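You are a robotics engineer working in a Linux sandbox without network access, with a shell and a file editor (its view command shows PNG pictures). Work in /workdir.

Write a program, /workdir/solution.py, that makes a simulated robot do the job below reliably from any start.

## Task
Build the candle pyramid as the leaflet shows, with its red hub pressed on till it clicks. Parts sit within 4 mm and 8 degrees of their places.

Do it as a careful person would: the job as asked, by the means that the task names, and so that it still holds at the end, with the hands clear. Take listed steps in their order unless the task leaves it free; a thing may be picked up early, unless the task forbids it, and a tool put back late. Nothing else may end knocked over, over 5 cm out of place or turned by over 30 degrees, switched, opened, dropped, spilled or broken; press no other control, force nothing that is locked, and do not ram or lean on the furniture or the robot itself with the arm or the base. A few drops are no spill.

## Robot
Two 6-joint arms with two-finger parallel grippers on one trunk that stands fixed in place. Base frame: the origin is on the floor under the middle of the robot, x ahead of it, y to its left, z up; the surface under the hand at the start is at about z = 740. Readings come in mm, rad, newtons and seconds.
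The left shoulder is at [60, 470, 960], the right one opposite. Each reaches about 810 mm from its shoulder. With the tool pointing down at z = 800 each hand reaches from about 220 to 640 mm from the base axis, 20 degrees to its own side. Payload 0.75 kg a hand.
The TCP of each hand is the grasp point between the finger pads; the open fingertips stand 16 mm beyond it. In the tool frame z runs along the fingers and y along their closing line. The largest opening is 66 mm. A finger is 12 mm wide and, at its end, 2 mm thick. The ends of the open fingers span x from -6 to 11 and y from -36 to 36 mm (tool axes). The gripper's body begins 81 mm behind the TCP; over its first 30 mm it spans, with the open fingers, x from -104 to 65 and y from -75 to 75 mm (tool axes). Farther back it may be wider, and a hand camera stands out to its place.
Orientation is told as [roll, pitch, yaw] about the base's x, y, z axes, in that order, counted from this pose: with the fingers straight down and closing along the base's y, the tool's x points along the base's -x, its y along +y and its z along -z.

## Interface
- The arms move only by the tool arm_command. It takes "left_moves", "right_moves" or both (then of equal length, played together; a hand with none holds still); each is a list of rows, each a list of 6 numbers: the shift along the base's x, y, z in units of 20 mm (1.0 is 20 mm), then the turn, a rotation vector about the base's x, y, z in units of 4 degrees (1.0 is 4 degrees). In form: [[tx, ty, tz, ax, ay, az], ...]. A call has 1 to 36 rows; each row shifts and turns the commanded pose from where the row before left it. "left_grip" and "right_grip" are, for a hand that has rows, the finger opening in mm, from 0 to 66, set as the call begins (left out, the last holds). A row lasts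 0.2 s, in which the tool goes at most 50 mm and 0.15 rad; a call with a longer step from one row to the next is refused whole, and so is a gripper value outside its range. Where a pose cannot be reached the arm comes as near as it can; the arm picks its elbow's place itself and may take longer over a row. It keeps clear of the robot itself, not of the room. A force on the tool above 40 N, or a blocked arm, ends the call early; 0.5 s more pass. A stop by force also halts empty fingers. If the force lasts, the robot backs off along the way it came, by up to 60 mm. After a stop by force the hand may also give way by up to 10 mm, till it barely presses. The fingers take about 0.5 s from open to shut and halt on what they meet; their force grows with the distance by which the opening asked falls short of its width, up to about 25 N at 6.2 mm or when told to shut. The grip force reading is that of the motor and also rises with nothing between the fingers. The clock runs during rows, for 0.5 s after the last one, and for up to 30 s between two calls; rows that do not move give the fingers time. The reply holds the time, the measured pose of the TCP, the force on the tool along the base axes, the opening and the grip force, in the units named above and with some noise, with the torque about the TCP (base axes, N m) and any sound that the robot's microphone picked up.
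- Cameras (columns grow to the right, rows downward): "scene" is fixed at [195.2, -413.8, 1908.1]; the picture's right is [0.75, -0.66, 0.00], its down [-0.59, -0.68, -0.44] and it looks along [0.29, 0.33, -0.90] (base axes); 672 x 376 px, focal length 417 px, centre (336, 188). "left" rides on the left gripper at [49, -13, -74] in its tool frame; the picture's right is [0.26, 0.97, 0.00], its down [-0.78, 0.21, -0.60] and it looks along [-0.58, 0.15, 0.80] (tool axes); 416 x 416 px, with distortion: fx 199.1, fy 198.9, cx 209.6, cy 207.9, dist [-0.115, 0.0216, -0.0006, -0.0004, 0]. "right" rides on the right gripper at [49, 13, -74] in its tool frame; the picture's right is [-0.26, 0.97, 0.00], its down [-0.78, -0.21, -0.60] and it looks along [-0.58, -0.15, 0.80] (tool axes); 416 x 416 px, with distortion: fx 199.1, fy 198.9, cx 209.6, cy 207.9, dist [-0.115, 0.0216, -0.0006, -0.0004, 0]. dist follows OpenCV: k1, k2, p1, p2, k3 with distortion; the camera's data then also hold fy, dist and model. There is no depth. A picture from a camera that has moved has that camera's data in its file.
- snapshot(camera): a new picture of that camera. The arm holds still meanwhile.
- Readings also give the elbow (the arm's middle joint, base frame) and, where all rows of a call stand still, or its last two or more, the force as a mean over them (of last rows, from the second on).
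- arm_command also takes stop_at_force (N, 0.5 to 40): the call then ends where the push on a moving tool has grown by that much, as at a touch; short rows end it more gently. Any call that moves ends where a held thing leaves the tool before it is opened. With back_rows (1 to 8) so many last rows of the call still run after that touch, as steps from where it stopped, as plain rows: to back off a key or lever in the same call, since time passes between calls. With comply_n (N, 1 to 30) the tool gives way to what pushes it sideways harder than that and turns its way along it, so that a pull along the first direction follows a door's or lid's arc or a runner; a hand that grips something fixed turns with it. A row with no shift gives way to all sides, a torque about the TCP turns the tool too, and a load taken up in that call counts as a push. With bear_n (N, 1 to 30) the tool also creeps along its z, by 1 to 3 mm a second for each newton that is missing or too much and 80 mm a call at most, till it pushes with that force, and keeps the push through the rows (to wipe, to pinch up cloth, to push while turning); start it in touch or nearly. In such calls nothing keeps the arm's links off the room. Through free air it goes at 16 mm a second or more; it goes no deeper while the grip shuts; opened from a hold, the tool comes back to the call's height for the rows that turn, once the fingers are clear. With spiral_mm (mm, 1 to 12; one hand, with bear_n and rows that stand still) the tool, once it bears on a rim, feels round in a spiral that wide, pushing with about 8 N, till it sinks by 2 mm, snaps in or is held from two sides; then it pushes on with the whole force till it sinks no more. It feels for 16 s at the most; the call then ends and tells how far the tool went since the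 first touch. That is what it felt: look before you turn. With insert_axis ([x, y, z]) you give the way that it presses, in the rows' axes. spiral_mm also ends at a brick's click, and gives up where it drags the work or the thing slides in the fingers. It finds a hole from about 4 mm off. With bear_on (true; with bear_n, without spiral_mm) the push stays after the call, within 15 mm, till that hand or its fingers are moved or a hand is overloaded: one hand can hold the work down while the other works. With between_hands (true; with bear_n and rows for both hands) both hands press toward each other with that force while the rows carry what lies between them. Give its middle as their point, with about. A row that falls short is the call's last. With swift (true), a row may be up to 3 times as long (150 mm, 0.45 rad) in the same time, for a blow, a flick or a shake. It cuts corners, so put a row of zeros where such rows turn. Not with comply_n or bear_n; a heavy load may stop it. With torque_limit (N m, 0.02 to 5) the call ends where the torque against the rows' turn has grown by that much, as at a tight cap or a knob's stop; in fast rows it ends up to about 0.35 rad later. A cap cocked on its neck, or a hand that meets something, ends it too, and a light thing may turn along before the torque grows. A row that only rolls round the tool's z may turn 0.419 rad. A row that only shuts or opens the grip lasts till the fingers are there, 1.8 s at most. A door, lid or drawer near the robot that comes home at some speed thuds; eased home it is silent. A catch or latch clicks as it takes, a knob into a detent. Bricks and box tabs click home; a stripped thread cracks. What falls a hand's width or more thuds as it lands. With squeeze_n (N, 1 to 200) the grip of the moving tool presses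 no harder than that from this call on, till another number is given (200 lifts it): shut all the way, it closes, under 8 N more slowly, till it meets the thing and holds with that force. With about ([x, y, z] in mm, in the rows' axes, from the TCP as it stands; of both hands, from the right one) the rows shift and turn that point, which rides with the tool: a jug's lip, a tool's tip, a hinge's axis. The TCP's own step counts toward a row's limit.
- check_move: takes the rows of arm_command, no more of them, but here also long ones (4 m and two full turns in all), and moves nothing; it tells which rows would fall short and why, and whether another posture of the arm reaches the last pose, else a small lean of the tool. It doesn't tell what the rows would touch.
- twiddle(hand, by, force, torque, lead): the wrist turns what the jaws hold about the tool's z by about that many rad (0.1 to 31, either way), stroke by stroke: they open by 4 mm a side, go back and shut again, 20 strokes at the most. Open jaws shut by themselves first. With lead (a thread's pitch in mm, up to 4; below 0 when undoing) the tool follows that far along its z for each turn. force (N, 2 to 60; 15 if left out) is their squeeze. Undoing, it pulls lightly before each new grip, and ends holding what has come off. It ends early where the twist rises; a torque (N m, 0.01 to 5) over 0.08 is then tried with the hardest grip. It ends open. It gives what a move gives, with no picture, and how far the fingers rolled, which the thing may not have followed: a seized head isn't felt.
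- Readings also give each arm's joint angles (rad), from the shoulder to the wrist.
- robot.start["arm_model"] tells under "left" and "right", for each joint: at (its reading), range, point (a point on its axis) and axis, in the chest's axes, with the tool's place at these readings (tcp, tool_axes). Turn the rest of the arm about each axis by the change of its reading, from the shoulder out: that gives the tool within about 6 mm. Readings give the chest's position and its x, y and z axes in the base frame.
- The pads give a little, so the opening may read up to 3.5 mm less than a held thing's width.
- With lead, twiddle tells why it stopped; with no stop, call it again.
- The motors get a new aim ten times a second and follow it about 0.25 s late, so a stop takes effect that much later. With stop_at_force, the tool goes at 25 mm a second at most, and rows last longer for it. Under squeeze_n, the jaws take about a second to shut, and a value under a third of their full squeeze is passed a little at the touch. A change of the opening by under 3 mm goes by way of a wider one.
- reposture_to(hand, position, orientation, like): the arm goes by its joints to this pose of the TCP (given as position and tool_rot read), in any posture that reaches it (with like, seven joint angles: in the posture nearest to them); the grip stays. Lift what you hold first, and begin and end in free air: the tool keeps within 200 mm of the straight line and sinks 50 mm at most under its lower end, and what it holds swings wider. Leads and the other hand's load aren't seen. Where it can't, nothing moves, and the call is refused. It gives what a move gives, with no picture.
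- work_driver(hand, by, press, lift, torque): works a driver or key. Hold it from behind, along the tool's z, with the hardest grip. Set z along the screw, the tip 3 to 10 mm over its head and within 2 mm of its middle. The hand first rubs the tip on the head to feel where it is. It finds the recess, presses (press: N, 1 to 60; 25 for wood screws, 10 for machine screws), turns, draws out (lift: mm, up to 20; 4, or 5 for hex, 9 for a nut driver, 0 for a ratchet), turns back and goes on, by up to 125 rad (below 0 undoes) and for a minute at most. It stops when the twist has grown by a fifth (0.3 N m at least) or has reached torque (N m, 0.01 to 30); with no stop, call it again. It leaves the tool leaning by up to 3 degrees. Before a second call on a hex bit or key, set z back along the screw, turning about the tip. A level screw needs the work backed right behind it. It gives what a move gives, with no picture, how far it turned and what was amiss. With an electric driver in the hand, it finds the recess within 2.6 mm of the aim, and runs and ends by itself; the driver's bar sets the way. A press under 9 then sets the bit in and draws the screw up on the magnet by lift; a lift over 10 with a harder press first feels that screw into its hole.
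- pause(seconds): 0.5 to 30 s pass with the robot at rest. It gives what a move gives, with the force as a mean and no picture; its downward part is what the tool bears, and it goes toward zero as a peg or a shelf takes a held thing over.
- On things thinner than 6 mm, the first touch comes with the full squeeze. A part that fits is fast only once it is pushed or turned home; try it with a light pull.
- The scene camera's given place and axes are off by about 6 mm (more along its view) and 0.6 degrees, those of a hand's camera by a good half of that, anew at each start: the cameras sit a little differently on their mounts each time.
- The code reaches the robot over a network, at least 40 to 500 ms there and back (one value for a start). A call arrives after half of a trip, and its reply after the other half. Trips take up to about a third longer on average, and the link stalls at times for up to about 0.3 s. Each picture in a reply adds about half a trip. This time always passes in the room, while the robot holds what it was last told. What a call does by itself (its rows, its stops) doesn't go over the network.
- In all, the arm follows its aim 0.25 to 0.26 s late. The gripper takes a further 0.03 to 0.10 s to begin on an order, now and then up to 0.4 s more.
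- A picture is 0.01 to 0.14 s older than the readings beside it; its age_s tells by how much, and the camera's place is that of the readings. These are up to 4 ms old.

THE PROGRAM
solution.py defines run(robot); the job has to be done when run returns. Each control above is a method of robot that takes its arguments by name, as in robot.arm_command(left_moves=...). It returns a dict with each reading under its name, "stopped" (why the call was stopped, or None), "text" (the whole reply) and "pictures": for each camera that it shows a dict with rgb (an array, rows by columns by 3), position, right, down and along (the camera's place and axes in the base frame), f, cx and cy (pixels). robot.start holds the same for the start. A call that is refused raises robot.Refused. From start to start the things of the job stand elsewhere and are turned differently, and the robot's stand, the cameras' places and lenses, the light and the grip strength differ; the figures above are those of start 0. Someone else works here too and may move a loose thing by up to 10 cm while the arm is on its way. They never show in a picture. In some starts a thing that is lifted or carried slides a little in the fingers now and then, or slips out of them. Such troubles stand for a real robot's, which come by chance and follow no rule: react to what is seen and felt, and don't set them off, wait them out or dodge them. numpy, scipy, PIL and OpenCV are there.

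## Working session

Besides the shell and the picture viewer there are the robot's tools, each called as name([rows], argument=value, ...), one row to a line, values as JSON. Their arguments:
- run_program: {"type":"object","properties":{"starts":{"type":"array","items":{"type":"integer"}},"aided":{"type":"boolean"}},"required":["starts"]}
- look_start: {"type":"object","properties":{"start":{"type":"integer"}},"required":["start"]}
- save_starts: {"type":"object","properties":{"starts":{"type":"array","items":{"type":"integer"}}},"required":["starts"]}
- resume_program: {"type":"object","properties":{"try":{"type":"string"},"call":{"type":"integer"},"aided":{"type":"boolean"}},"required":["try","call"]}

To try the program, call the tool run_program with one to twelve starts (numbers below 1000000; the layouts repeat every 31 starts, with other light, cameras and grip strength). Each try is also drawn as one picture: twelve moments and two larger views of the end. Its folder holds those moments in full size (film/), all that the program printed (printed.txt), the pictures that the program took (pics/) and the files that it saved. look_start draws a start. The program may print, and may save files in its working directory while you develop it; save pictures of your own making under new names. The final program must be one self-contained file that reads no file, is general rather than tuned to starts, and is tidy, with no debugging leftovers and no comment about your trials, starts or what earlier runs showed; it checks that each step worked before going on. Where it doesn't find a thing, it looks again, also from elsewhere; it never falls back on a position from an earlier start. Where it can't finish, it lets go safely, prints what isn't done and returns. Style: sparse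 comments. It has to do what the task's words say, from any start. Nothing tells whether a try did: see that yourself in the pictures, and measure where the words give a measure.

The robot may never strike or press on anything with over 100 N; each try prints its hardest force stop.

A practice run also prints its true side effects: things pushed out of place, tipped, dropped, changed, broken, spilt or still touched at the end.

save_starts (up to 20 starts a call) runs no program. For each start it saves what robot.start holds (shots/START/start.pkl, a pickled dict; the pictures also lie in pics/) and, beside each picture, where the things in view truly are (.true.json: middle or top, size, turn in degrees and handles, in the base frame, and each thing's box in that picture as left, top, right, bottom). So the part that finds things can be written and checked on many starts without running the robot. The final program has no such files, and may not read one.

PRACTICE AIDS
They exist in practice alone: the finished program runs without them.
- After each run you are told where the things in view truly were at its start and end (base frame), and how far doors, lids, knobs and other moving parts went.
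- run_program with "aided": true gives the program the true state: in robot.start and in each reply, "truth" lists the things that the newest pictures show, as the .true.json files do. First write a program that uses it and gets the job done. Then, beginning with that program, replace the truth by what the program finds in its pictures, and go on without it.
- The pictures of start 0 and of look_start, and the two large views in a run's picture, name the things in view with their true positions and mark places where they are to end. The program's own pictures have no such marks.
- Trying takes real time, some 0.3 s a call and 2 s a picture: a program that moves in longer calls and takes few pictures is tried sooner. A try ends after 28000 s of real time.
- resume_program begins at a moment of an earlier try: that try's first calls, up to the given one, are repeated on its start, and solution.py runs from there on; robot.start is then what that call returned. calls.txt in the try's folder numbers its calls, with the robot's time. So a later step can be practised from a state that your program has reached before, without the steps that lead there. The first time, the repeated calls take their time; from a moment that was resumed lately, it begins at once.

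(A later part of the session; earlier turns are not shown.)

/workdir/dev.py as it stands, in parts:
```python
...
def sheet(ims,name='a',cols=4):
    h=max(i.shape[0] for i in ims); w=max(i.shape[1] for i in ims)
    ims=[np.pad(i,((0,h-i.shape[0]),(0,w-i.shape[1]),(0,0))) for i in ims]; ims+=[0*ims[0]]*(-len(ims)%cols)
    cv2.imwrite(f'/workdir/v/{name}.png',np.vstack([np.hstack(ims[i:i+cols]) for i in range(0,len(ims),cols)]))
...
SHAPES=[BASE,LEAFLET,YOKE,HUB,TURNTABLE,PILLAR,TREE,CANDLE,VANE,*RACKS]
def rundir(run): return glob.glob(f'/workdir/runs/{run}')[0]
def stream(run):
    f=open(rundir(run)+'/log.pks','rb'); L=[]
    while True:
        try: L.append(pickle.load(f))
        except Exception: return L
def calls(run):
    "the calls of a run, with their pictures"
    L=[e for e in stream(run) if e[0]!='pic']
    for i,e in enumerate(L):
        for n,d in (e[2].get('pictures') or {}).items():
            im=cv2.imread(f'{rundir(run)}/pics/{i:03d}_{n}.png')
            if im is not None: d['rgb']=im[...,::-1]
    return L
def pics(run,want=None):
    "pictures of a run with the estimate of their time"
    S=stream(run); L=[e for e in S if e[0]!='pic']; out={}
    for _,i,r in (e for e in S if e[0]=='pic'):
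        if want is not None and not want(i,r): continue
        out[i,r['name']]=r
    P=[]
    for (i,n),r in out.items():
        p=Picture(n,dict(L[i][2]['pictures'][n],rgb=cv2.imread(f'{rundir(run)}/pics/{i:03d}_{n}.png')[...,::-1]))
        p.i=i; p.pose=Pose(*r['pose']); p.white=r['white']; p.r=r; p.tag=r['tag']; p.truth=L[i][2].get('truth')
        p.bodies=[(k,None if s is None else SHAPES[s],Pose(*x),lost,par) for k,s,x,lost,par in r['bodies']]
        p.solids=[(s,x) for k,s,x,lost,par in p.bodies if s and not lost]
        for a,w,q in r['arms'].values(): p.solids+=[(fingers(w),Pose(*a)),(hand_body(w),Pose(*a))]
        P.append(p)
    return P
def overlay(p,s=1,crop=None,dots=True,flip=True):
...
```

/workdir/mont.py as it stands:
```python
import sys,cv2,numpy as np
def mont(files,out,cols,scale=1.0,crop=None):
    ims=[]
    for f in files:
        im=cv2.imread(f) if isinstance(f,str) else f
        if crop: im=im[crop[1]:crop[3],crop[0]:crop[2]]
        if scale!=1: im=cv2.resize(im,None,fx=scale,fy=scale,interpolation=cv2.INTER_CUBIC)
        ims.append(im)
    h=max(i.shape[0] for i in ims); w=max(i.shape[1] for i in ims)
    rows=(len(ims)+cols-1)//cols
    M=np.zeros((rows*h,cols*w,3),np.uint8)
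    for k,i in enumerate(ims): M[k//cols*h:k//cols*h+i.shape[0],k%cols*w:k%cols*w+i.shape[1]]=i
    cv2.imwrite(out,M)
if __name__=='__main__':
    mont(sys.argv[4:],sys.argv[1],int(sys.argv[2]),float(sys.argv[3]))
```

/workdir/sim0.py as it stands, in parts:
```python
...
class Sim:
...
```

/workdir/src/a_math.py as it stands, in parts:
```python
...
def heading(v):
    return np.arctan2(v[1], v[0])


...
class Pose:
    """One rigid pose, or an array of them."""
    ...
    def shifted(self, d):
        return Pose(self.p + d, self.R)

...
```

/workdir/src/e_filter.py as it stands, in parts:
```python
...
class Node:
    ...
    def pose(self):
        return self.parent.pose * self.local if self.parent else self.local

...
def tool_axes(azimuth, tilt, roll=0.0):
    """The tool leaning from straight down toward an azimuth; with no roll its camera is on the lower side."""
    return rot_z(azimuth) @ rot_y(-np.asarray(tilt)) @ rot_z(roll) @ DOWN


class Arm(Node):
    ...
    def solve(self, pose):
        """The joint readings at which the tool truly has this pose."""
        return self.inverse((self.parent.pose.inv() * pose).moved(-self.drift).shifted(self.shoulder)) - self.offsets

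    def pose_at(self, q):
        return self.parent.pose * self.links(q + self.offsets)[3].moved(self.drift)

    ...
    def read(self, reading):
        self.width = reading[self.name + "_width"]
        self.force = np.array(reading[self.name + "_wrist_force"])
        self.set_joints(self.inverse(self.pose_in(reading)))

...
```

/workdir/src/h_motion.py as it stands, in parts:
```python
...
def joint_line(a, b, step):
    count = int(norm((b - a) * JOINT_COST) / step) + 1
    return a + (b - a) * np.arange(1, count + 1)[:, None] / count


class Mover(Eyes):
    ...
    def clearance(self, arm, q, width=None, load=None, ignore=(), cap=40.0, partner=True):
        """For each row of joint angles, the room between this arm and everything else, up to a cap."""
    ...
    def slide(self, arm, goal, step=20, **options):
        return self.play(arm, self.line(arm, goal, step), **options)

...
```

run_program(starts=[62,65,66,72,74,81], aided=true)

```text
start 62: the program ran to its end; ended at 82 s after 35 calls; force stops 0; side effects: none; picture: runs/012_start62/film.png
truly, at the start (base frame, mm): pyramid base middle [484.0, 4.0, 760.0], turned -85.0 degrees; turntable middle [579.0, -512.0, 835.0], turned 41.0 degrees; little fir tree middle [380.0, 163.0, 772.0], turned -178.0 degrees; pyramid candle middle [323.0, 427.0, 782.0], turned -94.0 degrees; little fir tree middle [345.0, 297.0, 772.0], turned -118.0 degrees; pyramid candle middle [320.0, 382.0, 782.0], turned -94.0 degrees; little fir tree middle [291.0, 75.0, 772.0], turned 111.0 degrees; pyramid candle middle [316.0, 337.0, 782.0], turned -94.0 degrees; turned pillar middle [504.0, -216.0, 841.0], turned -76.0 degrees; turned pillar middle [514.0, -260.0, 841.0], turned -76.0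 degrees; turned pillar middle [525.0, -303.0, 841.0], turned -76.0 degrees; three-armed yoke middle [366.0, -220.0, 745.0], turned -88.0 degrees; pyramid vane middle [579.0, 436.0, 747.0], turned -12.0 degrees; pyramid vane middle [508.0, 365.0, 765.0], turned 0.0 degrees; pyramid vane middle [404.0, 346.0, 747.0], turned 79.0 degrees; pyramid vane middle [508.0, 265.0, 765.0], turned 0.0 degrees
truly, at the end (base frame, mm): pyramid base middle [484.0, 4.0, 760.0], turned -85.0 degrees; turntable middle [579.0, -512.0, 835.0], turned 41.0 degrees; little fir tree middle [380.0, 163.0, 772.0], turned -178.0 degrees; pyramid candle middle [323.0, 427.0, 782.0], turned -94.0 degrees; little fir tree middle [345.0, 297.0, 772.0], turned -118.0 degrees; pyramid candle middle [320.0, 382.0, 782.0], turned -94.0 degrees; little fir tree middle [291.0, 75.0, 772.0], turned 111.0 degrees; pyramid candle middle [316.0, 337.0, 782.0], turned -94.0 degrees; turned pillar middle [504.0, -216.0, 841.0], turned -76.0 degrees; turned pillar middle [514.0, -260.0, 841.0], turned -76.0 degrees; turned pillar middle [525.0, -303.0, 841.0], turned -76.0 degrees; three-armed yoke middle [366.0, -220.0, 745.0], turned -88.0 degrees; pyramid vane middle [579.0, 436.0, 747.0], turned -12.0 degrees; pyramid vane middle [508.0, 365.0, 765.0], turned 0.0 degrees; pyramid vane middle [404.0, 346.0, 747.0], turned 79.0 degrees; pyramid vane middle [508.0, 265.0, 765.0], turned 0.0 degrees

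start 65: the program ran to its end; ended at 97 s after 35 calls; force stops 0; side effects: none; picture: runs/012_start65/film.png
truly, at the start (base frame, mm): pyramid base middle [403.0, 3.0, 760.0], turned 97.0 degrees; turntable middle [544.0, -250.0, 844.0], turned -53.0 degrees; little fir tree middle [238.0, 12.0, 751.0], turned -83.0 degrees; pyramid candle middle [197.0, 360.0, 782.0], turned -90.0 degrees; little fir tree middle [562.0, 247.0, 772.0], turned 144.0 degrees; pyramid candle middle [197.0, 315.0, 782.0], turned -90.0 degrees; little fir tree middle [243.0, 493.0, 751.0], turned 132.0 degrees; pyramid candle middle [197.0, 270.0, 782.0], turned -90.0 degrees; turned pillar middle [434.0, -175.0, 841.0], turned -91.0 degrees; turned pillar middle [433.0, -220.0, 841.0], turned -91.0 degrees; turned pillar middle [432.0, -265.0, 841.0], turned -91.0 degrees; three-armed yoke middle [276.0, -264.0, 745.0], turned -78.0 degrees; pyramid vane middle [409.0, 424.0, 765.0], turned 0.0 degrees; pyramid vane middle [420.0, 534.0, 747.0], turned -165.0 degrees; pyramid vane middle [409.0, 324.0, 765.0], turned 0.0 degrees; pyramid vane middle [275.0, 252.0, 747.0], turned -85.0 degrees
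truly, at the end (base frame, mm): pyramid base middle [403.0, 3.0, 760.0], turned 97.0 degrees; turntable middle [544.0, -250.0, 844.0], turned -53.0 degrees; little fir tree middle [238.0, 12.0, 751.0], turned -83.0 degrees; pyramid candle middle [197.0, 360.0, 782.0], turned -90.0 degrees; little fir tree middle [562.0, 247.0, 772.0], turned 144.0 degrees; pyramid candle middle [197.0, 315.0, 782.0], turned -90.0 degrees; little fir tree middle [243.0, 493.0, 751.0], turned 132.0 degrees; pyramid candle middle [197.0, 270.0, 782.0], turned -90.0 degrees; turned pillar middle [434.0, -175.0, 841.0], turned -91.0 degrees; turned pillar middle [433.0, -220.0, 841.0], turned -91.0 degrees; turned pillar middle [432.0, -265.0, 841.0], turned -91.0 degrees; three-armed yoke middle [276.0, -264.0, 745.0], turned -78.0 degrees; pyramid vane middle [409.0, 424.0, 765.0], turned 0.0 degrees; pyramid vane middle [420.0, 534.0, 747.0], turned -165.0 degrees; pyramid vane middle [409.0, 324.0, 765.0], turned 0.0 degrees; pyramid vane middle [275.0, 252.0, 747.0], turned -85.0 degrees

start 66: the program ran to its end; ended at 2 s after 1 calls; force stops 0; side effects: none; picture: runs/012_start66/film.png
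truly, at the start (base frame, mm): pyramid base middle [468.0, -200.0, 760.0], turned -90.0 degrees; turntable middle [485.0, -661.0, 844.0], turned -109.0 degrees; little fir tree middle [310.0, 286.0, 772.0], turned 73.0 degrees; pyramid candle middle [299.0, 132.0, 782.0], turned -95.0 degrees; little fir tree middle [278.0, -268.0, 772.0], turned -30.0 degrees; pyramid candle middle [295.0, 87.0, 782.0], turned -95.0 degrees; little fir tree middle [400.0, -53.0, 772.0], turned 25.0 degrees; pyramid candle middle [291.0, 42.0, 782.0], turned -95.0 degrees; turned pillar middle [546.0, -362.0, 841.0], turned -85.0 degrees; turned pillar middle [550.0, -407.0, 841.0], turned -85.0 degrees; turned pillar middle [553.0, -452.0, 841.0], turned -85.0 degrees; three-armed yoke middle [376.0, -446.0, 745.0], turned 119.0 degrees; pyramid vane middle [411.0, 320.0, 747.0], turned 21.0 degrees; pyramid vane middle [686.0, 187.0, 747.0], turned 59.0 degrees; pyramid vane middle [600.0, 83.0, 747.0], turned -5.0 degrees; pyramid vane middle [385.0, 66.0, 747.0], turned 61.0 degrees
truly, at the end (base frame, mm): pyramid base middle [468.0, -200.0, 760.0], turned -90.0 degrees; turntable middle [485.0, -661.0, 844.0], turned -109.0 degrees; little fir tree middle [310.0, 286.0, 772.0], turned 73.0 degrees; pyramid candle middle [299.0, 132.0, 782.0], turned -95.0 degrees; little fir tree middle [278.0, -268.0, 772.0], turned -30.0 degrees; pyramid candle middle [295.0, 87.0, 782.0], turned -95.0 degrees; little fir tree middle [400.0, -53.0, 772.0], turned 25.0 degrees; pyramid candle middle [291.0, 42.0, 782.0], turned -95.0 degrees; turned pillar middle [546.0, -362.0, 841.0], turned -85.0 degrees; turned pillar middle [550.0, -407.0, 841.0], turned -85.0 degrees; turned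 pillar middle [553.0, -452.0, 841.0], turned -85.0 degrees; three-armed yoke middle [376.0, -446.0, 745.0], turned 119.0 degrees; pyramid vane middle [411.0, 320.0, 747.0], turned 21.0 degrees; pyramid vane middle [686.0, 187.0, 747.0], turned 59.0 degrees; pyramid vane middle [600.0, 83.0, 747.0], turned -5.0 degrees; pyramid vane middle [385.0, 66.0, 747.0], turned 61.0 degrees
lf.park(arm)
    ~~~~~~~~~^^^^^
  File "/workdir/src/h_motion.py", line 158, in park
    self.travel(arm, arm.solve(Pose(spot, tool_axes(heading(spot - arm.shoulder), 0.2))), **options)
    ~~~~~~~~~~~^^^^^^^^^^^^^^^^^^^^^^^^^^^^^^^^^^^^^^^^^^^^^^^^^^^^^^^^^^^^^^^^^^^^^^^^^^^^^^^^^^^^^
  File "/workdir/src/h_motion.py", line 149, in travel
    raise Trouble("no free way")
dev.Trouble: no free way

start 72: the program ran to its end; ended at 96 s after 35 calls; force stops 0; side effects: none; picture: runs/012_start72/film.png
truly, at the start (base frame, mm): pyramid base middle [498.0, 12.0, 760.0], turned -85.0 degrees; turntable middle [490.0, -423.0, 835.0], turned 132.0 degrees; little fir tree middle [454.0, 251.0, 772.0], turned 147.0 degrees; pyramid candle middle [338.0, 414.0, 782.0], turned -83.0 degrees; little fir tree middle [435.0, 442.0, 772.0], turned -19.0 degrees; pyramid candle middle [343.0, 369.0, 782.0], turned -83.0 degrees; little fir tree middle [332.0, 217.0, 772.0], turned 44.0 degrees; pyramid candle middle [349.0, 325.0, 782.0], turned -83.0 degrees; turned pillar middle [577.0, -232.0, 841.0], turned -84.0 degrees; turned pillar middle [581.0, -276.0, 841.0], turned -84.0 degrees; turned pillar middle [586.0, -321.0, 841.0], turned -84.0 degrees; three-armed yoke middle [433.0, -221.0, 745.0], turned 168.0 degrees; pyramid vane middle [562.0, 425.0, 765.0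], turned 0.0 degrees; pyramid vane middle [697.0, 377.0, 747.0], turned -113.0 degrees; pyramid vane middle [563.0, 325.0, 765.0], turned 0.0 degrees; pyramid vane middle [666.0, 65.0, 747.0], turned -98.0 degrees
truly, at the end (base frame, mm): pyramid base middle [498.0, 12.0, 760.0], turned -85.0 degrees; turntable middle [490.0, -423.0, 835.0], turned 132.0 degrees; little fir tree middle [454.0, 251.0, 772.0], turned 147.0 degrees; pyramid candle middle [338.0, 414.0, 782.0], turned -83.0 degrees; little fir tree middle [435.0, 442.0, 772.0], turned -19.0 degrees; pyramid candle middle [343.0, 369.0, 782.0], turned -83.0 degrees; little fir tree middle [332.0, 217.0, 772.0], turned 44.0 degrees; pyramid candle middle [349.0, 325.0, 782.0], turned -83.0 degrees; turned pillar middle [577.0, -232.0, 841.0], turned -84.0 degrees; turned pillar middle [581.0, -276.0, 841.0], turned -84.0 degrees; turned pillar middle [586.0, -321.0, 841.0], turned -84.0 degrees; three-armed yoke middle [433.0, -221.0, 745.0], turned 168.0 degrees; pyramid vane middle [562.0, 425.0, 765.0], turned 0.0 degrees; pyramid vane middle [697.0, 377.0, 747.0], turned -113.0 degrees; pyramid vane middle [563.0, 325.0, 765.0], turned 0.0 degrees; pyramid vane middle [666.0, 65.0, 747.0], turned -98.0 degrees

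start 74: the program ran to its end; ended at 92 s after 35 calls; force stops 0; side effects: none; picture: runs/012_start74/film.png
truly, at the start (base frame, mm): pyramid base middle [528.0, -118.0, 760.0], turned -95.0 degrees; turntable middle [642.0, -442.0, 844.0], turned 83.0 degrees; little fir tree middle [381.0, 153.0, 772.0], turned -112.0 degrees; pyramid candle middle [315.0, 309.0, 782.0], turned -89.0 degrees; little fir tree middle [625.0, 90.0, 772.0], turned -45.0 degrees; pyramid candle middle [316.0, 264.0, 782.0], turned -89.0 degrees; little fir tree middle [351.0, 27.0, 772.0], turned -139.0 degrees; pyramid candle middle [317.0, 219.0, 782.0], turned -89.0 degrees; turned pillar middle [538.0, -290.0, 841.0], turned -90.0 degrees; turned pillar middle [538.0, -335.0, 841.0], turned -90.0 degrees; turned pillar middle [538.0, -380.0, 841.0], turned -90.0 degrees; three-armed yoke middle [337.0, -330.0, 745.0], turned 85.0 degrees; pyramid vane middle [594.0, 329.0, 747.0], turned 36.0 degrees; pyramid vane middle [448.0, 399.0, 747.0], turned 8.0 degrees; pyramid vane middle [503.0, 213.0, 765.0], turned -1.0 degrees; pyramid vane middle [502.0, 163.0, 765.0], turned -1.0 degrees
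truly, at the end (base frame, mm): pyramid base middle [528.0, -118.0, 760.0], turned -95.0 degrees; turntable middle [642.0, -442.0, 844.0], turned 83.0 degrees; little fir tree middle [381.0, 153.0, 772.0], turned -112.0 degrees; pyramid candle middle [315.0, 309.0, 782.0], turned -89.0 degrees; little fir tree middle [625.0, 90.0, 772.0], turned -45.0 degrees; pyramid candle middle [316.0, 264.0, 782.0], turned -89.0 degrees; little fir tree middle [351.0, 27.0, 772.0], turned -139.0 degrees; pyramid candle middle [317.0, 219.0, 782.0], turned -89.0 degrees; turned pillar middle [538.0, -290.0, 841.0], turned -90.0 degrees; turned pillar middle [538.0, -335.0, 841.0], turned -90.0 degrees; turned pillar middle [538.0, -380.0, 841.0], turned -90.0 degrees; three-armed yoke middle [337.0, -330.0, 745.0], turned 85.0 degrees; pyramid vane middle [594.0, 329.0, 747.0], turned 36.0 degrees; pyramid vane middle [448.0, 399.0, 747.0], turned 8.0 degrees; pyramid vane middle [503.0, 213.0, 765.0], turned -1.0 degrees; pyramid vane middle [502.0, 163.0, 765.0], turned -1.0 degrees

start 81: the program ran to its end; ended at 88 s after 35 calls; force stops 0; side effects: none; picture: runs/012_start81/film.png
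truly, at the start (base frame, mm): pyramid base middle [342.0, -96.0, 760.0], turned -89.0 degrees; turntable middle [579.0, -471.0, 844.0], turned 5.0 degrees; little fir tree middle [482.0, 432.0, 772.0], turned 88.0 degrees; pyramid candle middle [232.0, 322.0, 782.0], turned -89.0 degrees; little fir tree middle [619.0, 130.0, 772.0], turned 125.0 degrees; pyramid candle middle [233.0, 277.0, 782.0], turned -89.0 degrees; little fir tree middle [299.0, 87.0, 772.0], turned -92.0 degrees; pyramid candle middle [234.0, 232.0, 782.0], turned -89.0 degrees; turned pillar middle [438.0, -290.0, 841.0], turned -90.0 degrees; turned pillar middle [438.0, -335.0, 841.0], turned -90.0 degrees; turned pillar middle [438.0, -380.0, 841.0], turned -90.0 degrees; three-armed yoke middle [288.0, -306.0, 745.0], turned -31.0 degrees; pyramid vane middle [399.0, 323.0, 765.0], turned -1.0 degrees; pyramid vane middle [399.0, 273.0, 765.0], turned -1.0 degrees; pyramid vane middle [399.0, 223.0, 765.0], turned -1.0 degrees; pyramid vane middle [292.0, 435.0, 747.0], turned 60.0 degrees
truly, at the end (base frame, mm): pyramid base middle [342.0, -96.0, 760.0], turned -89.0 degrees; turntable middle [579.0, -471.0, 844.0], turned 5.0 degrees; little fir tree middle [482.0, 432.0, 772.0], turned 88.0 degrees; pyramid candle middle [232.0, 322.0, 782.0], turned -89.0 degrees; little fir tree middle [619.0, 130.0, 772.0], turned 125.0 degrees; pyramid candle middle [233.0, 277.0, 782.0], turned -89.0 degrees; little fir tree middle [299.0, 87.0, 772.0], turned -92.0 degrees; pyramid candle middle [234.0, 232.0, 782.0], turned -89.0 degrees; turned pillar middle [438.0, -290.0, 841.0], turned -90.0 degrees; turned pillar middle [438.0, -335.0, 841.0], turned -90.0 degrees; turned pillar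 middle [438.0, -380.0, 841.0], turned -90.0 degrees; three-armed yoke middle [288.0, -306.0, 745.0], turned -31.0 degrees; pyramid vane middle [399.0, 323.0, 765.0], turned -1.0 degrees; pyramid vane middle [399.0, 273.0, 765.0], turned -1.0 degrees; pyramid vane middle [399.0, 223.0, 765.0], turned -1.0 degrees; pyramid vane middle [292.0, 435.0, 747.0], turned 60.0 degrees
```

```bash
cd /workdir; cat > ev1.py <<'E'
from dev import *
for run in sorted(glob.glob(f'runs/{sys.argv[1]}')):
    run=run[5:]; S=stream(run); T=S[0][2].get('truth',[]); r=[e for e in S if e[0]=='pic'][-1][2]
    err=[]
    for t in T:
        k=t['name'].split()[-1]
        d=[Pose(*x)(SHAPES[s].centre)-t['centre'] for kk,s,x,lost,par in r['bodies'] if kk==k and not lost]
        err.append(k[:2]+'%.0f'%min([norm(x) for x in d]+[99]))
    print(run,' '.join(err),'|',' '.join(open(f'runs/{run}/out.txt').read().split('\n')[-3:]))
E
python ev1.py '012*'; cat runs/012_start65/out.txt runs/012_start74/out.txt | cut -c1-330
```

```text
012_start62 ba5 tu2 tr7 ca8 tr7 ca7 tr7 ca6 pi4 pi4 pi3 yo33 va99 va11 va8 va8 | missing [] cpu 18.040506484999998 calls 35 
012_start65 ba3 tu5 tr3 ca99 tr2 ca99 tr4 ca99 pi4 pi4 pi5 yo34 va3 va14 va98 va3 | missing ['candle', 'candle', 'candle'] cpu 20.157985668000002 calls 35 
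012_start66 ba99 tu99 tr99 ca99 tr99 ca99 tr99 ca99 pi99 pi99 pi99 yo99 va99 va99 va99 va99 | dev.Trouble: no free way cpu 1.2211543669999998 calls 1 
012_start72 ba7 tu7 tr6 ca9 tr7 ca9 tr4 ca6 pi8 pi9 pi8 yo24 va6 va8 va6 va8 | missing [] cpu 19.148781274 calls 35 
012_start74 ba5 tu8 tr3 ca4 tr4 ca3 tr3 ca3 pi5 pi6 pi6 yo32 va4 va4 va50 va2 | missing ['rack', 'vane'] cpu 20.474166693 calls 35 
012_start81 ba4 tu10 tr8 ca6 tr7 ca5 tr4 ca5 pi7 pi7 pi7 yo5 va6 va5 va4 va7 | missing [] cpu 19.025274478 calls 35 
5 scene discover 3.0s [('base', 0, 420, -12, 0.88), ('leaflet', 1, 656, 88, 0.95), ('turntable', 4, 561, -270, 0.83), ('rack', 8, 392, 288, 0.78)] lost []
7 right discover 3.1s [('rack', 6, 429, -278, 0.91), ('pillar', 9, 433, -177, 0.95), ('vane', 14, 365, 182, 0.76), ('vane', 13, 432, -213, 0.76)] lost []
9 right discover 0.8s [('pillar', 9, 431, -271, 0.86)] lost []
11 right discover 2.0s [] lost []
13 right discover 2.6s [('rack', 6, 361, -692, 0.74)] lost []
15 right discover 0.6s [('yoke', 2, 257, -271, 0.72), ('hub', 3, 236, -483, 0.72)] lost []
17 right discover 1.2s [('pillar', 9, 432, -226, 0.86), ('tree', 11, 209, 10, 0.83), ('vane', 13, 276, 307, 0.95), ('vane', 14, 364, 228, 0.87)] lost []
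19 right discover 0.4s [('tree', 10, 569, 242, 0.78)] lost []
22 left discover 0.2s [] lost []
24 left discover 0.2s [] lost []
26 left discover 0.4s [('vane', 14, 471, 547, 0.66)] lost []
28 left discover 0.5s [('tree', 11, 204, 490, 0.71)] lost []
30 left discover 0.3s [('vane', 14, 356, 427, 0.91)] lost []
32 left discover 0.0s [] lost []
34 left discover 0.0s [] lost []
missing ['candle', 'candle', 'candle']
cpu 20.157985668000002 calls 35
5 scene discover 4.2s [('base', 0, 536, -128, 0.97), ('leaflet', 1, 693, -95, 1.0), ('yoke', 2, 361, -342, 0.91), ('hub', 3, 366, -482, 1.0), ('turntable', 5, 662, -459, 0.91), ('rack', 8, 470, 179, 0.93), ('rack', 6, 546, -401, 0.92)] lost []
7 right discover 2.2s [('turntable', 4, 654, -453, 0.65), ('pillar', 9, 545, -343, 0.93), ('pillar', 9, 545, -297, 0.89), ('tree', 10, 632, 86, 0.97), ('tree', 10, 355, 22, 0.89), ('tree', 10, 386, 150, 0.71), ('vane', 13, 561, 301, 0.85), ('vane', 14, 454, 61, 0.76), ('vane', 14, 457, 166, 0.78)] lost []
9 right discover 0.9s [('pillar', 9, 545, -385, 0.94)] lost []
11 right discover 0.9s [] lost []
13 right discover 1.0s [] lost []
15 right discover 0.5s [] lost []
17 right discover 1.1s [('candle', 12, 327, 234, 1.0), ('vane', 13, 380, -127, 0.65)] lost []
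19 right discover 0.3s [] lost []
22 left discover 0.7s [('rack', 7, 321, 220, 0.82)] lost []
24 left discover 0.2s [] lost []
26 left discover 0.2s [] lost []
28 left discover 0.1s [] lost []
30 left discover 1.3s [('candle', 12, 319, 309, 0.9), ('candle', 12, 319, 264, 0.86), ('vane', 13, 401, 394, 0.96)] lost ['rack']
32 left discover 0.9s [] lost ['rack']
34 left discover 0.3s [] lost ['rack']
missing ['rack', 'vane']
cpu 20.474166693 calls 35
```

```bash
cd /workdir; python - <<'E'
from dev import *
P=pics('012_start65',lambda i,r:i>0)
sheet([overlay(p,1) [:, :416] if p.name!='scene' else overlay(p,.62) for p in P],cols=5)
E
```

```text
[ WARN:0@0.571] global loadsave.cpp:275 findDecoder imread_('/workdir/runs/012_start65/pics/005_scene.png'): can't open/read file: check file path/integrity
Traceback (most recent call last):
  File "<stdin>", line 2, in <module>
  File "/workdir/dev.py", line 143, in pics
    p=Picture(n,dict(L[i][2]['pictures'][n],rgb=cv2.imread(f'{rundir(run)}/pics/{i:03d}_{n}.png')[...,::-1]))
                                                ~~~~~~~~~~~~~~~~~~~~~~~~~~~~~~~~~~~~~~~~~~~~~~~~~^^^^^^^^^^
TypeError: 'NoneType' object is not subscriptable
```

View /workdir/v/a.png

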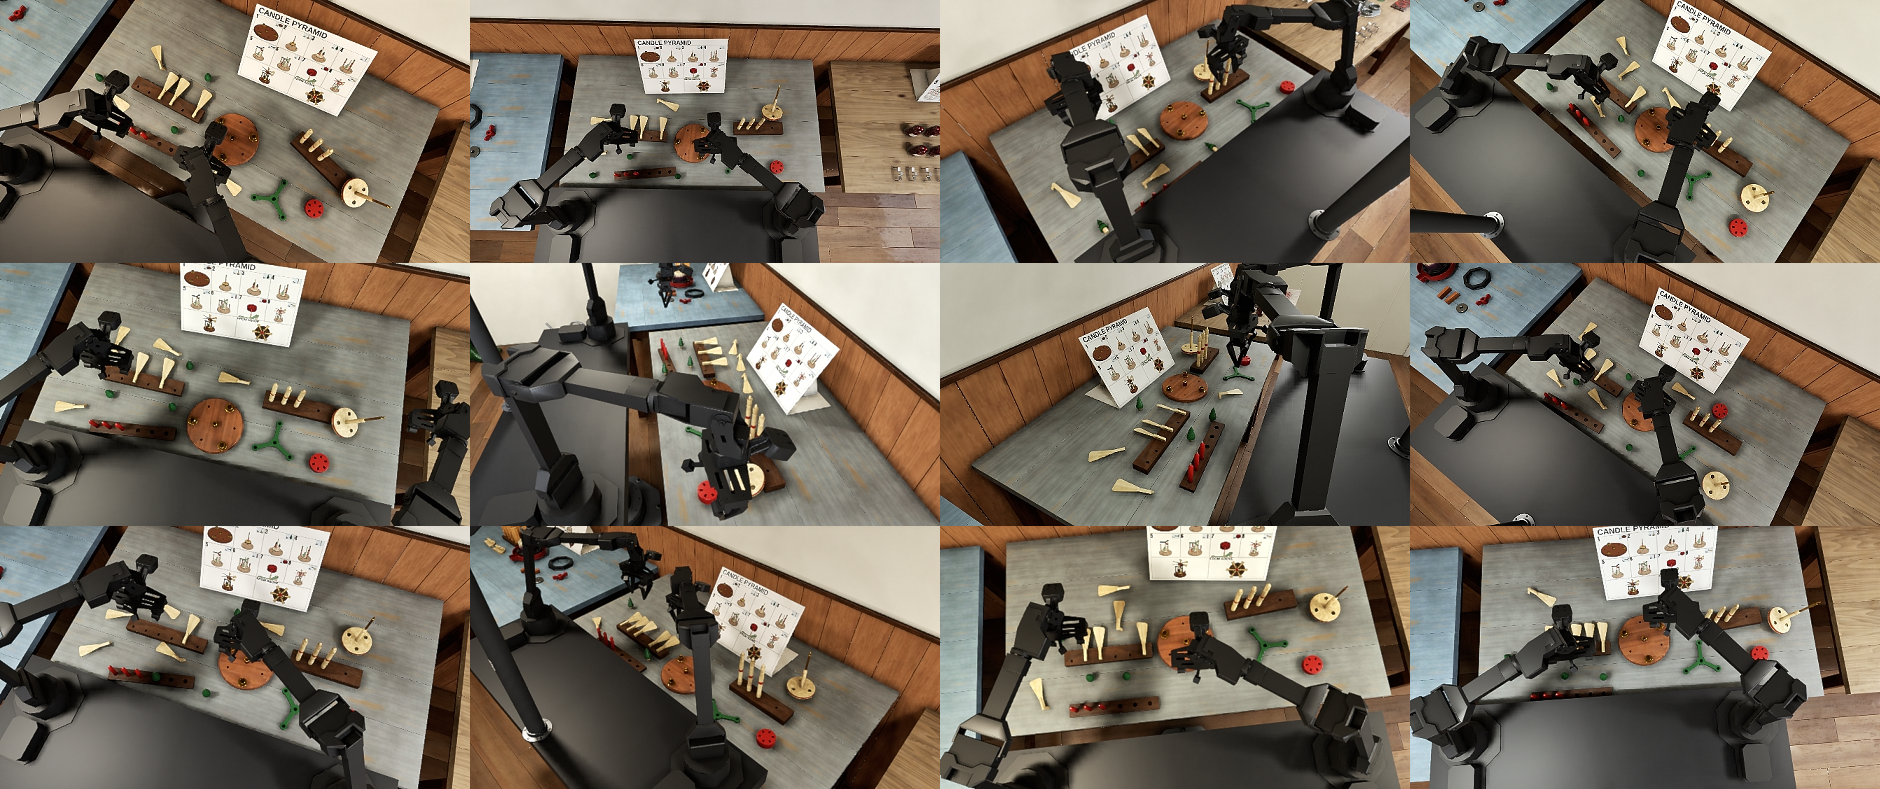

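```bash
cd /workdir; ls runs/012_start65/pics/*.png | xargs -n1 basename | tr '\n' ' '; head -12 runs/012_start65/calls.txt | cut -c1-150; ls runs/012_start65 -la
```

```text
000_left.png 000_right.png 000_scene.png 007_scene.png 010_right.png 013_right.png 015_right.png 018_right.png 021_right.png 023_right.png 026_right.png 030_left.png 033_left.png 035_left.png 038_left.png 040_left.png 043_left.png 045_left.png 1 1.3 s arm_command
2 4.4 s arm_command
3 5.5 s arm_command
4 10.8 s arm_command
5 11.2 s snapshot
6 18.0 s arm_command
7 18.3 s snapshot
8 25.0 s arm_command
9 25.3 s snapshot
10 28.9 s arm_command
11 29.4 s snapshot
12 35.0 s arm_command
total 2448
drwxr-xr-x  4 agent agent    4096 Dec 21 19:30 .
drwxr-xr-x 25 agent agent    4096 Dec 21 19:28 ..
-rw-r--r--  1 agent agent     713 Jan  1  1970 calls.txt
drwxr-xr-x  2 agent agent    4096 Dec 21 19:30 film
-rw-r--r--  1 agent agent 1589511 Jan  1  1970 film.png
-rw-r--r--  1 agent agent  493103 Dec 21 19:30 log.pks
-rw-r--r--  1 agent agent    1160 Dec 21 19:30 out.txt
drwxr-xr-x  2 agent agent    4096 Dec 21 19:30 pics
-rw-r--r--  1 agent agent       0 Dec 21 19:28 printed.txt
-rw-r--r--  1 agent agent     179 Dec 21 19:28 solution.py
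-rw-r--r--  1 agent agent  387946 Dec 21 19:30 state.pkl
```

```bash
cd /workdir; python - <<'E'
s=open('dev.py').read()
s=s.replace('''def calls(run):
    "the calls of a run, with their pictures"
    L=[e for e in stream(run) if e[0]!='pic']
''','''def files(run,L):
    F=sorted(glob.glob(rundir(run)+'/pics/*.png'),key=lambda f:int(os.path.basename(f).split('_')[0])); out={}
    for n in ('left','right','scene'):
        I=[i for i,e in enumerate(L) if n in (e[2].get('pictures') or {})]; G=[f for f in F if f.endswith(n+'.png')]
        for i,f in zip(I[::-1],G[::-1]) if len(G)>=len(I) else zip(I,G): out[i,n]=f
    return out
def calls(run):
    "the calls of a run, with their pictures"
    L=[e for e in stream(run) if e[0]!='pic']; F=files(run,L)
''').replace("cv2.imread(f'{rundir(run)}/pics/{i:03d}_{n}.png')","cv2.imread(F[i,n])").replace("if e[0]!='pic']; out={}\n    for _,i,r","if e[0]!='pic']; out={}; F=files(run,L)\n    for _,i,r")
open('dev.py','w').write(s)
from dev import *
P=pics('012_start65',lambda i,r:i>0)
sheet([overlay(p,.9) if p.name!='scene' else overlay(p,.55) for p in P],cols=5)
E
```

```text
(no output)
```

View /workdir/v/a.png

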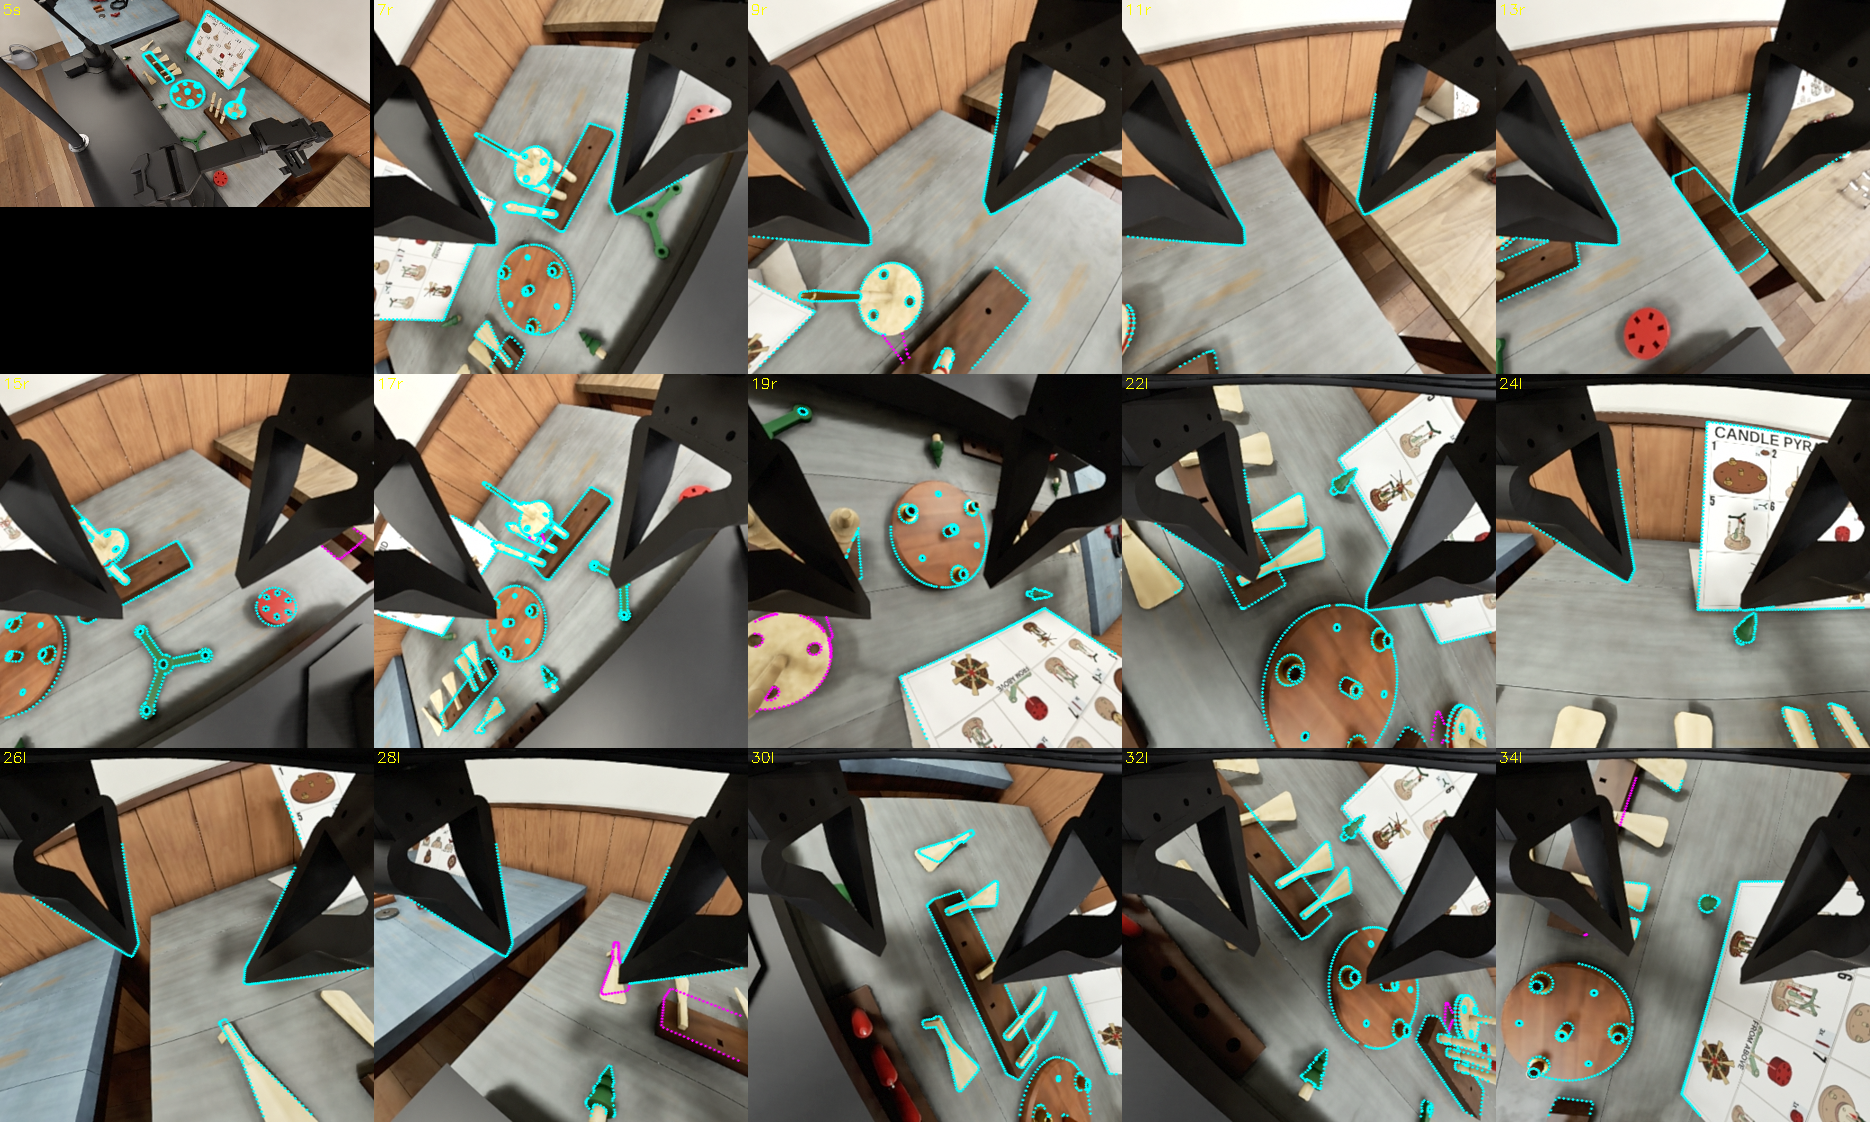

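```bash
cd /workdir; cat > t18.py <<'E'
from sim0 import *
s=Sim(4); M=Mover(s); M.floor=945; a=M.arms['left']; print(a.q, M.arms['right'].q)
M.slide(a,a.pose.shifted(EZ*60)); spot=vec(330,560,1080); g=a.solve(Pose(spot,tool_axes(heading(spot-a.shoulder),.2))); print(a.q,g)
L=joint_line(a.q,g,60); print(M.clearance(a,L),a.pose_at(L).p[:,2], M.clearance(a,a.q[None]))
E
python t18.py; cat runs/012_start66/out.txt | tail -8;  python - <<'E'
from dev import *
S=stream('012_start66'); print([e[2].get('text','')[:600] for e in S if e[0]!='pic'][1])
E
```

```text
[1.   0.75 0.71 0.   1.7  1.  ] [0.35 0.06 1.55 0.   1.55 0.35]
    ~~~~~~~~~^^^^^
  File "/workdir/src/h_motion.py", line 158, in park
    self.travel(arm, arm.solve(Pose(spot, tool_axes(heading(spot - arm.shoulder), 0.2))), **options)
    ~~~~~~~~~~~^^^^^^^^^^^^^^^^^^^^^^^^^^^^^^^^^^^^^^^^^^^^^^^^^^^^^^^^^^^^^^^^^^^^^^^^^^^^^^^^^^^^^
  File "/workdir/src/h_motion.py", line 149, in travel
    raise Trouble("no free way")
dev.Trouble: no free way
cpu 1.2211543669999998 calls 1
time: 1.8
left_position: [352.4, 20.5, 1028.6]
left_tool_rot: [0.026, 0.017, -0.009]
left_wrist_force: [-4.8, 7.2, -2.4]
left_wrist_torque: [-0.07, -0.04, 0.04]
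left_width: 66.3
left_gripper_force: 0.1
left_joint angles: [0.995, 0.871, 0.0, 0.286, 0.0, 2.016, 0.984]
left_elbow: [204.2, 244.1, 1107.7]
right_position: [358.8, -332.3, 1095.8]
right_tool_rot: [-0.007, 0.017, 0.0]
right_wrist_force: [-1.0, 0.5, -0.6]
right_wrist_torque: [-0.03, -0.07, -0.02]
right_width: 66.1
right_gripper_force: 0.1
right_joint angles: [0.431, -0.084, 0.0, 1.548, 0.002, 1.696, 0.429]
right_elbow: [91.7, -455.1, 12Traceback (most recent call last):
  File "/workdir/t18.py", line 3, in <module>
    M.slide(a,a.pose.shifted(EZ*60)); spot=vec(330,560,1080); g=a.solve(Pose(spot,tool_axes(heading(spot-a.shoulder),.2))); print(a.q,g)
    ~~~~~~~^^^^^^^^^^^^^^^^^^^^^^^^^
  File "/workdir/src/h_motion.py", line 101, in slide
    return self.play(arm, self.line(arm, goal, step), **options)
                          ~~~~~~~~~^^^^^^^^^^^^^^^^^
  File "/workdir/src/h_motion.py", line 97, in line
    raise Trouble("out of reach")
dev.Trouble: out of reach
```

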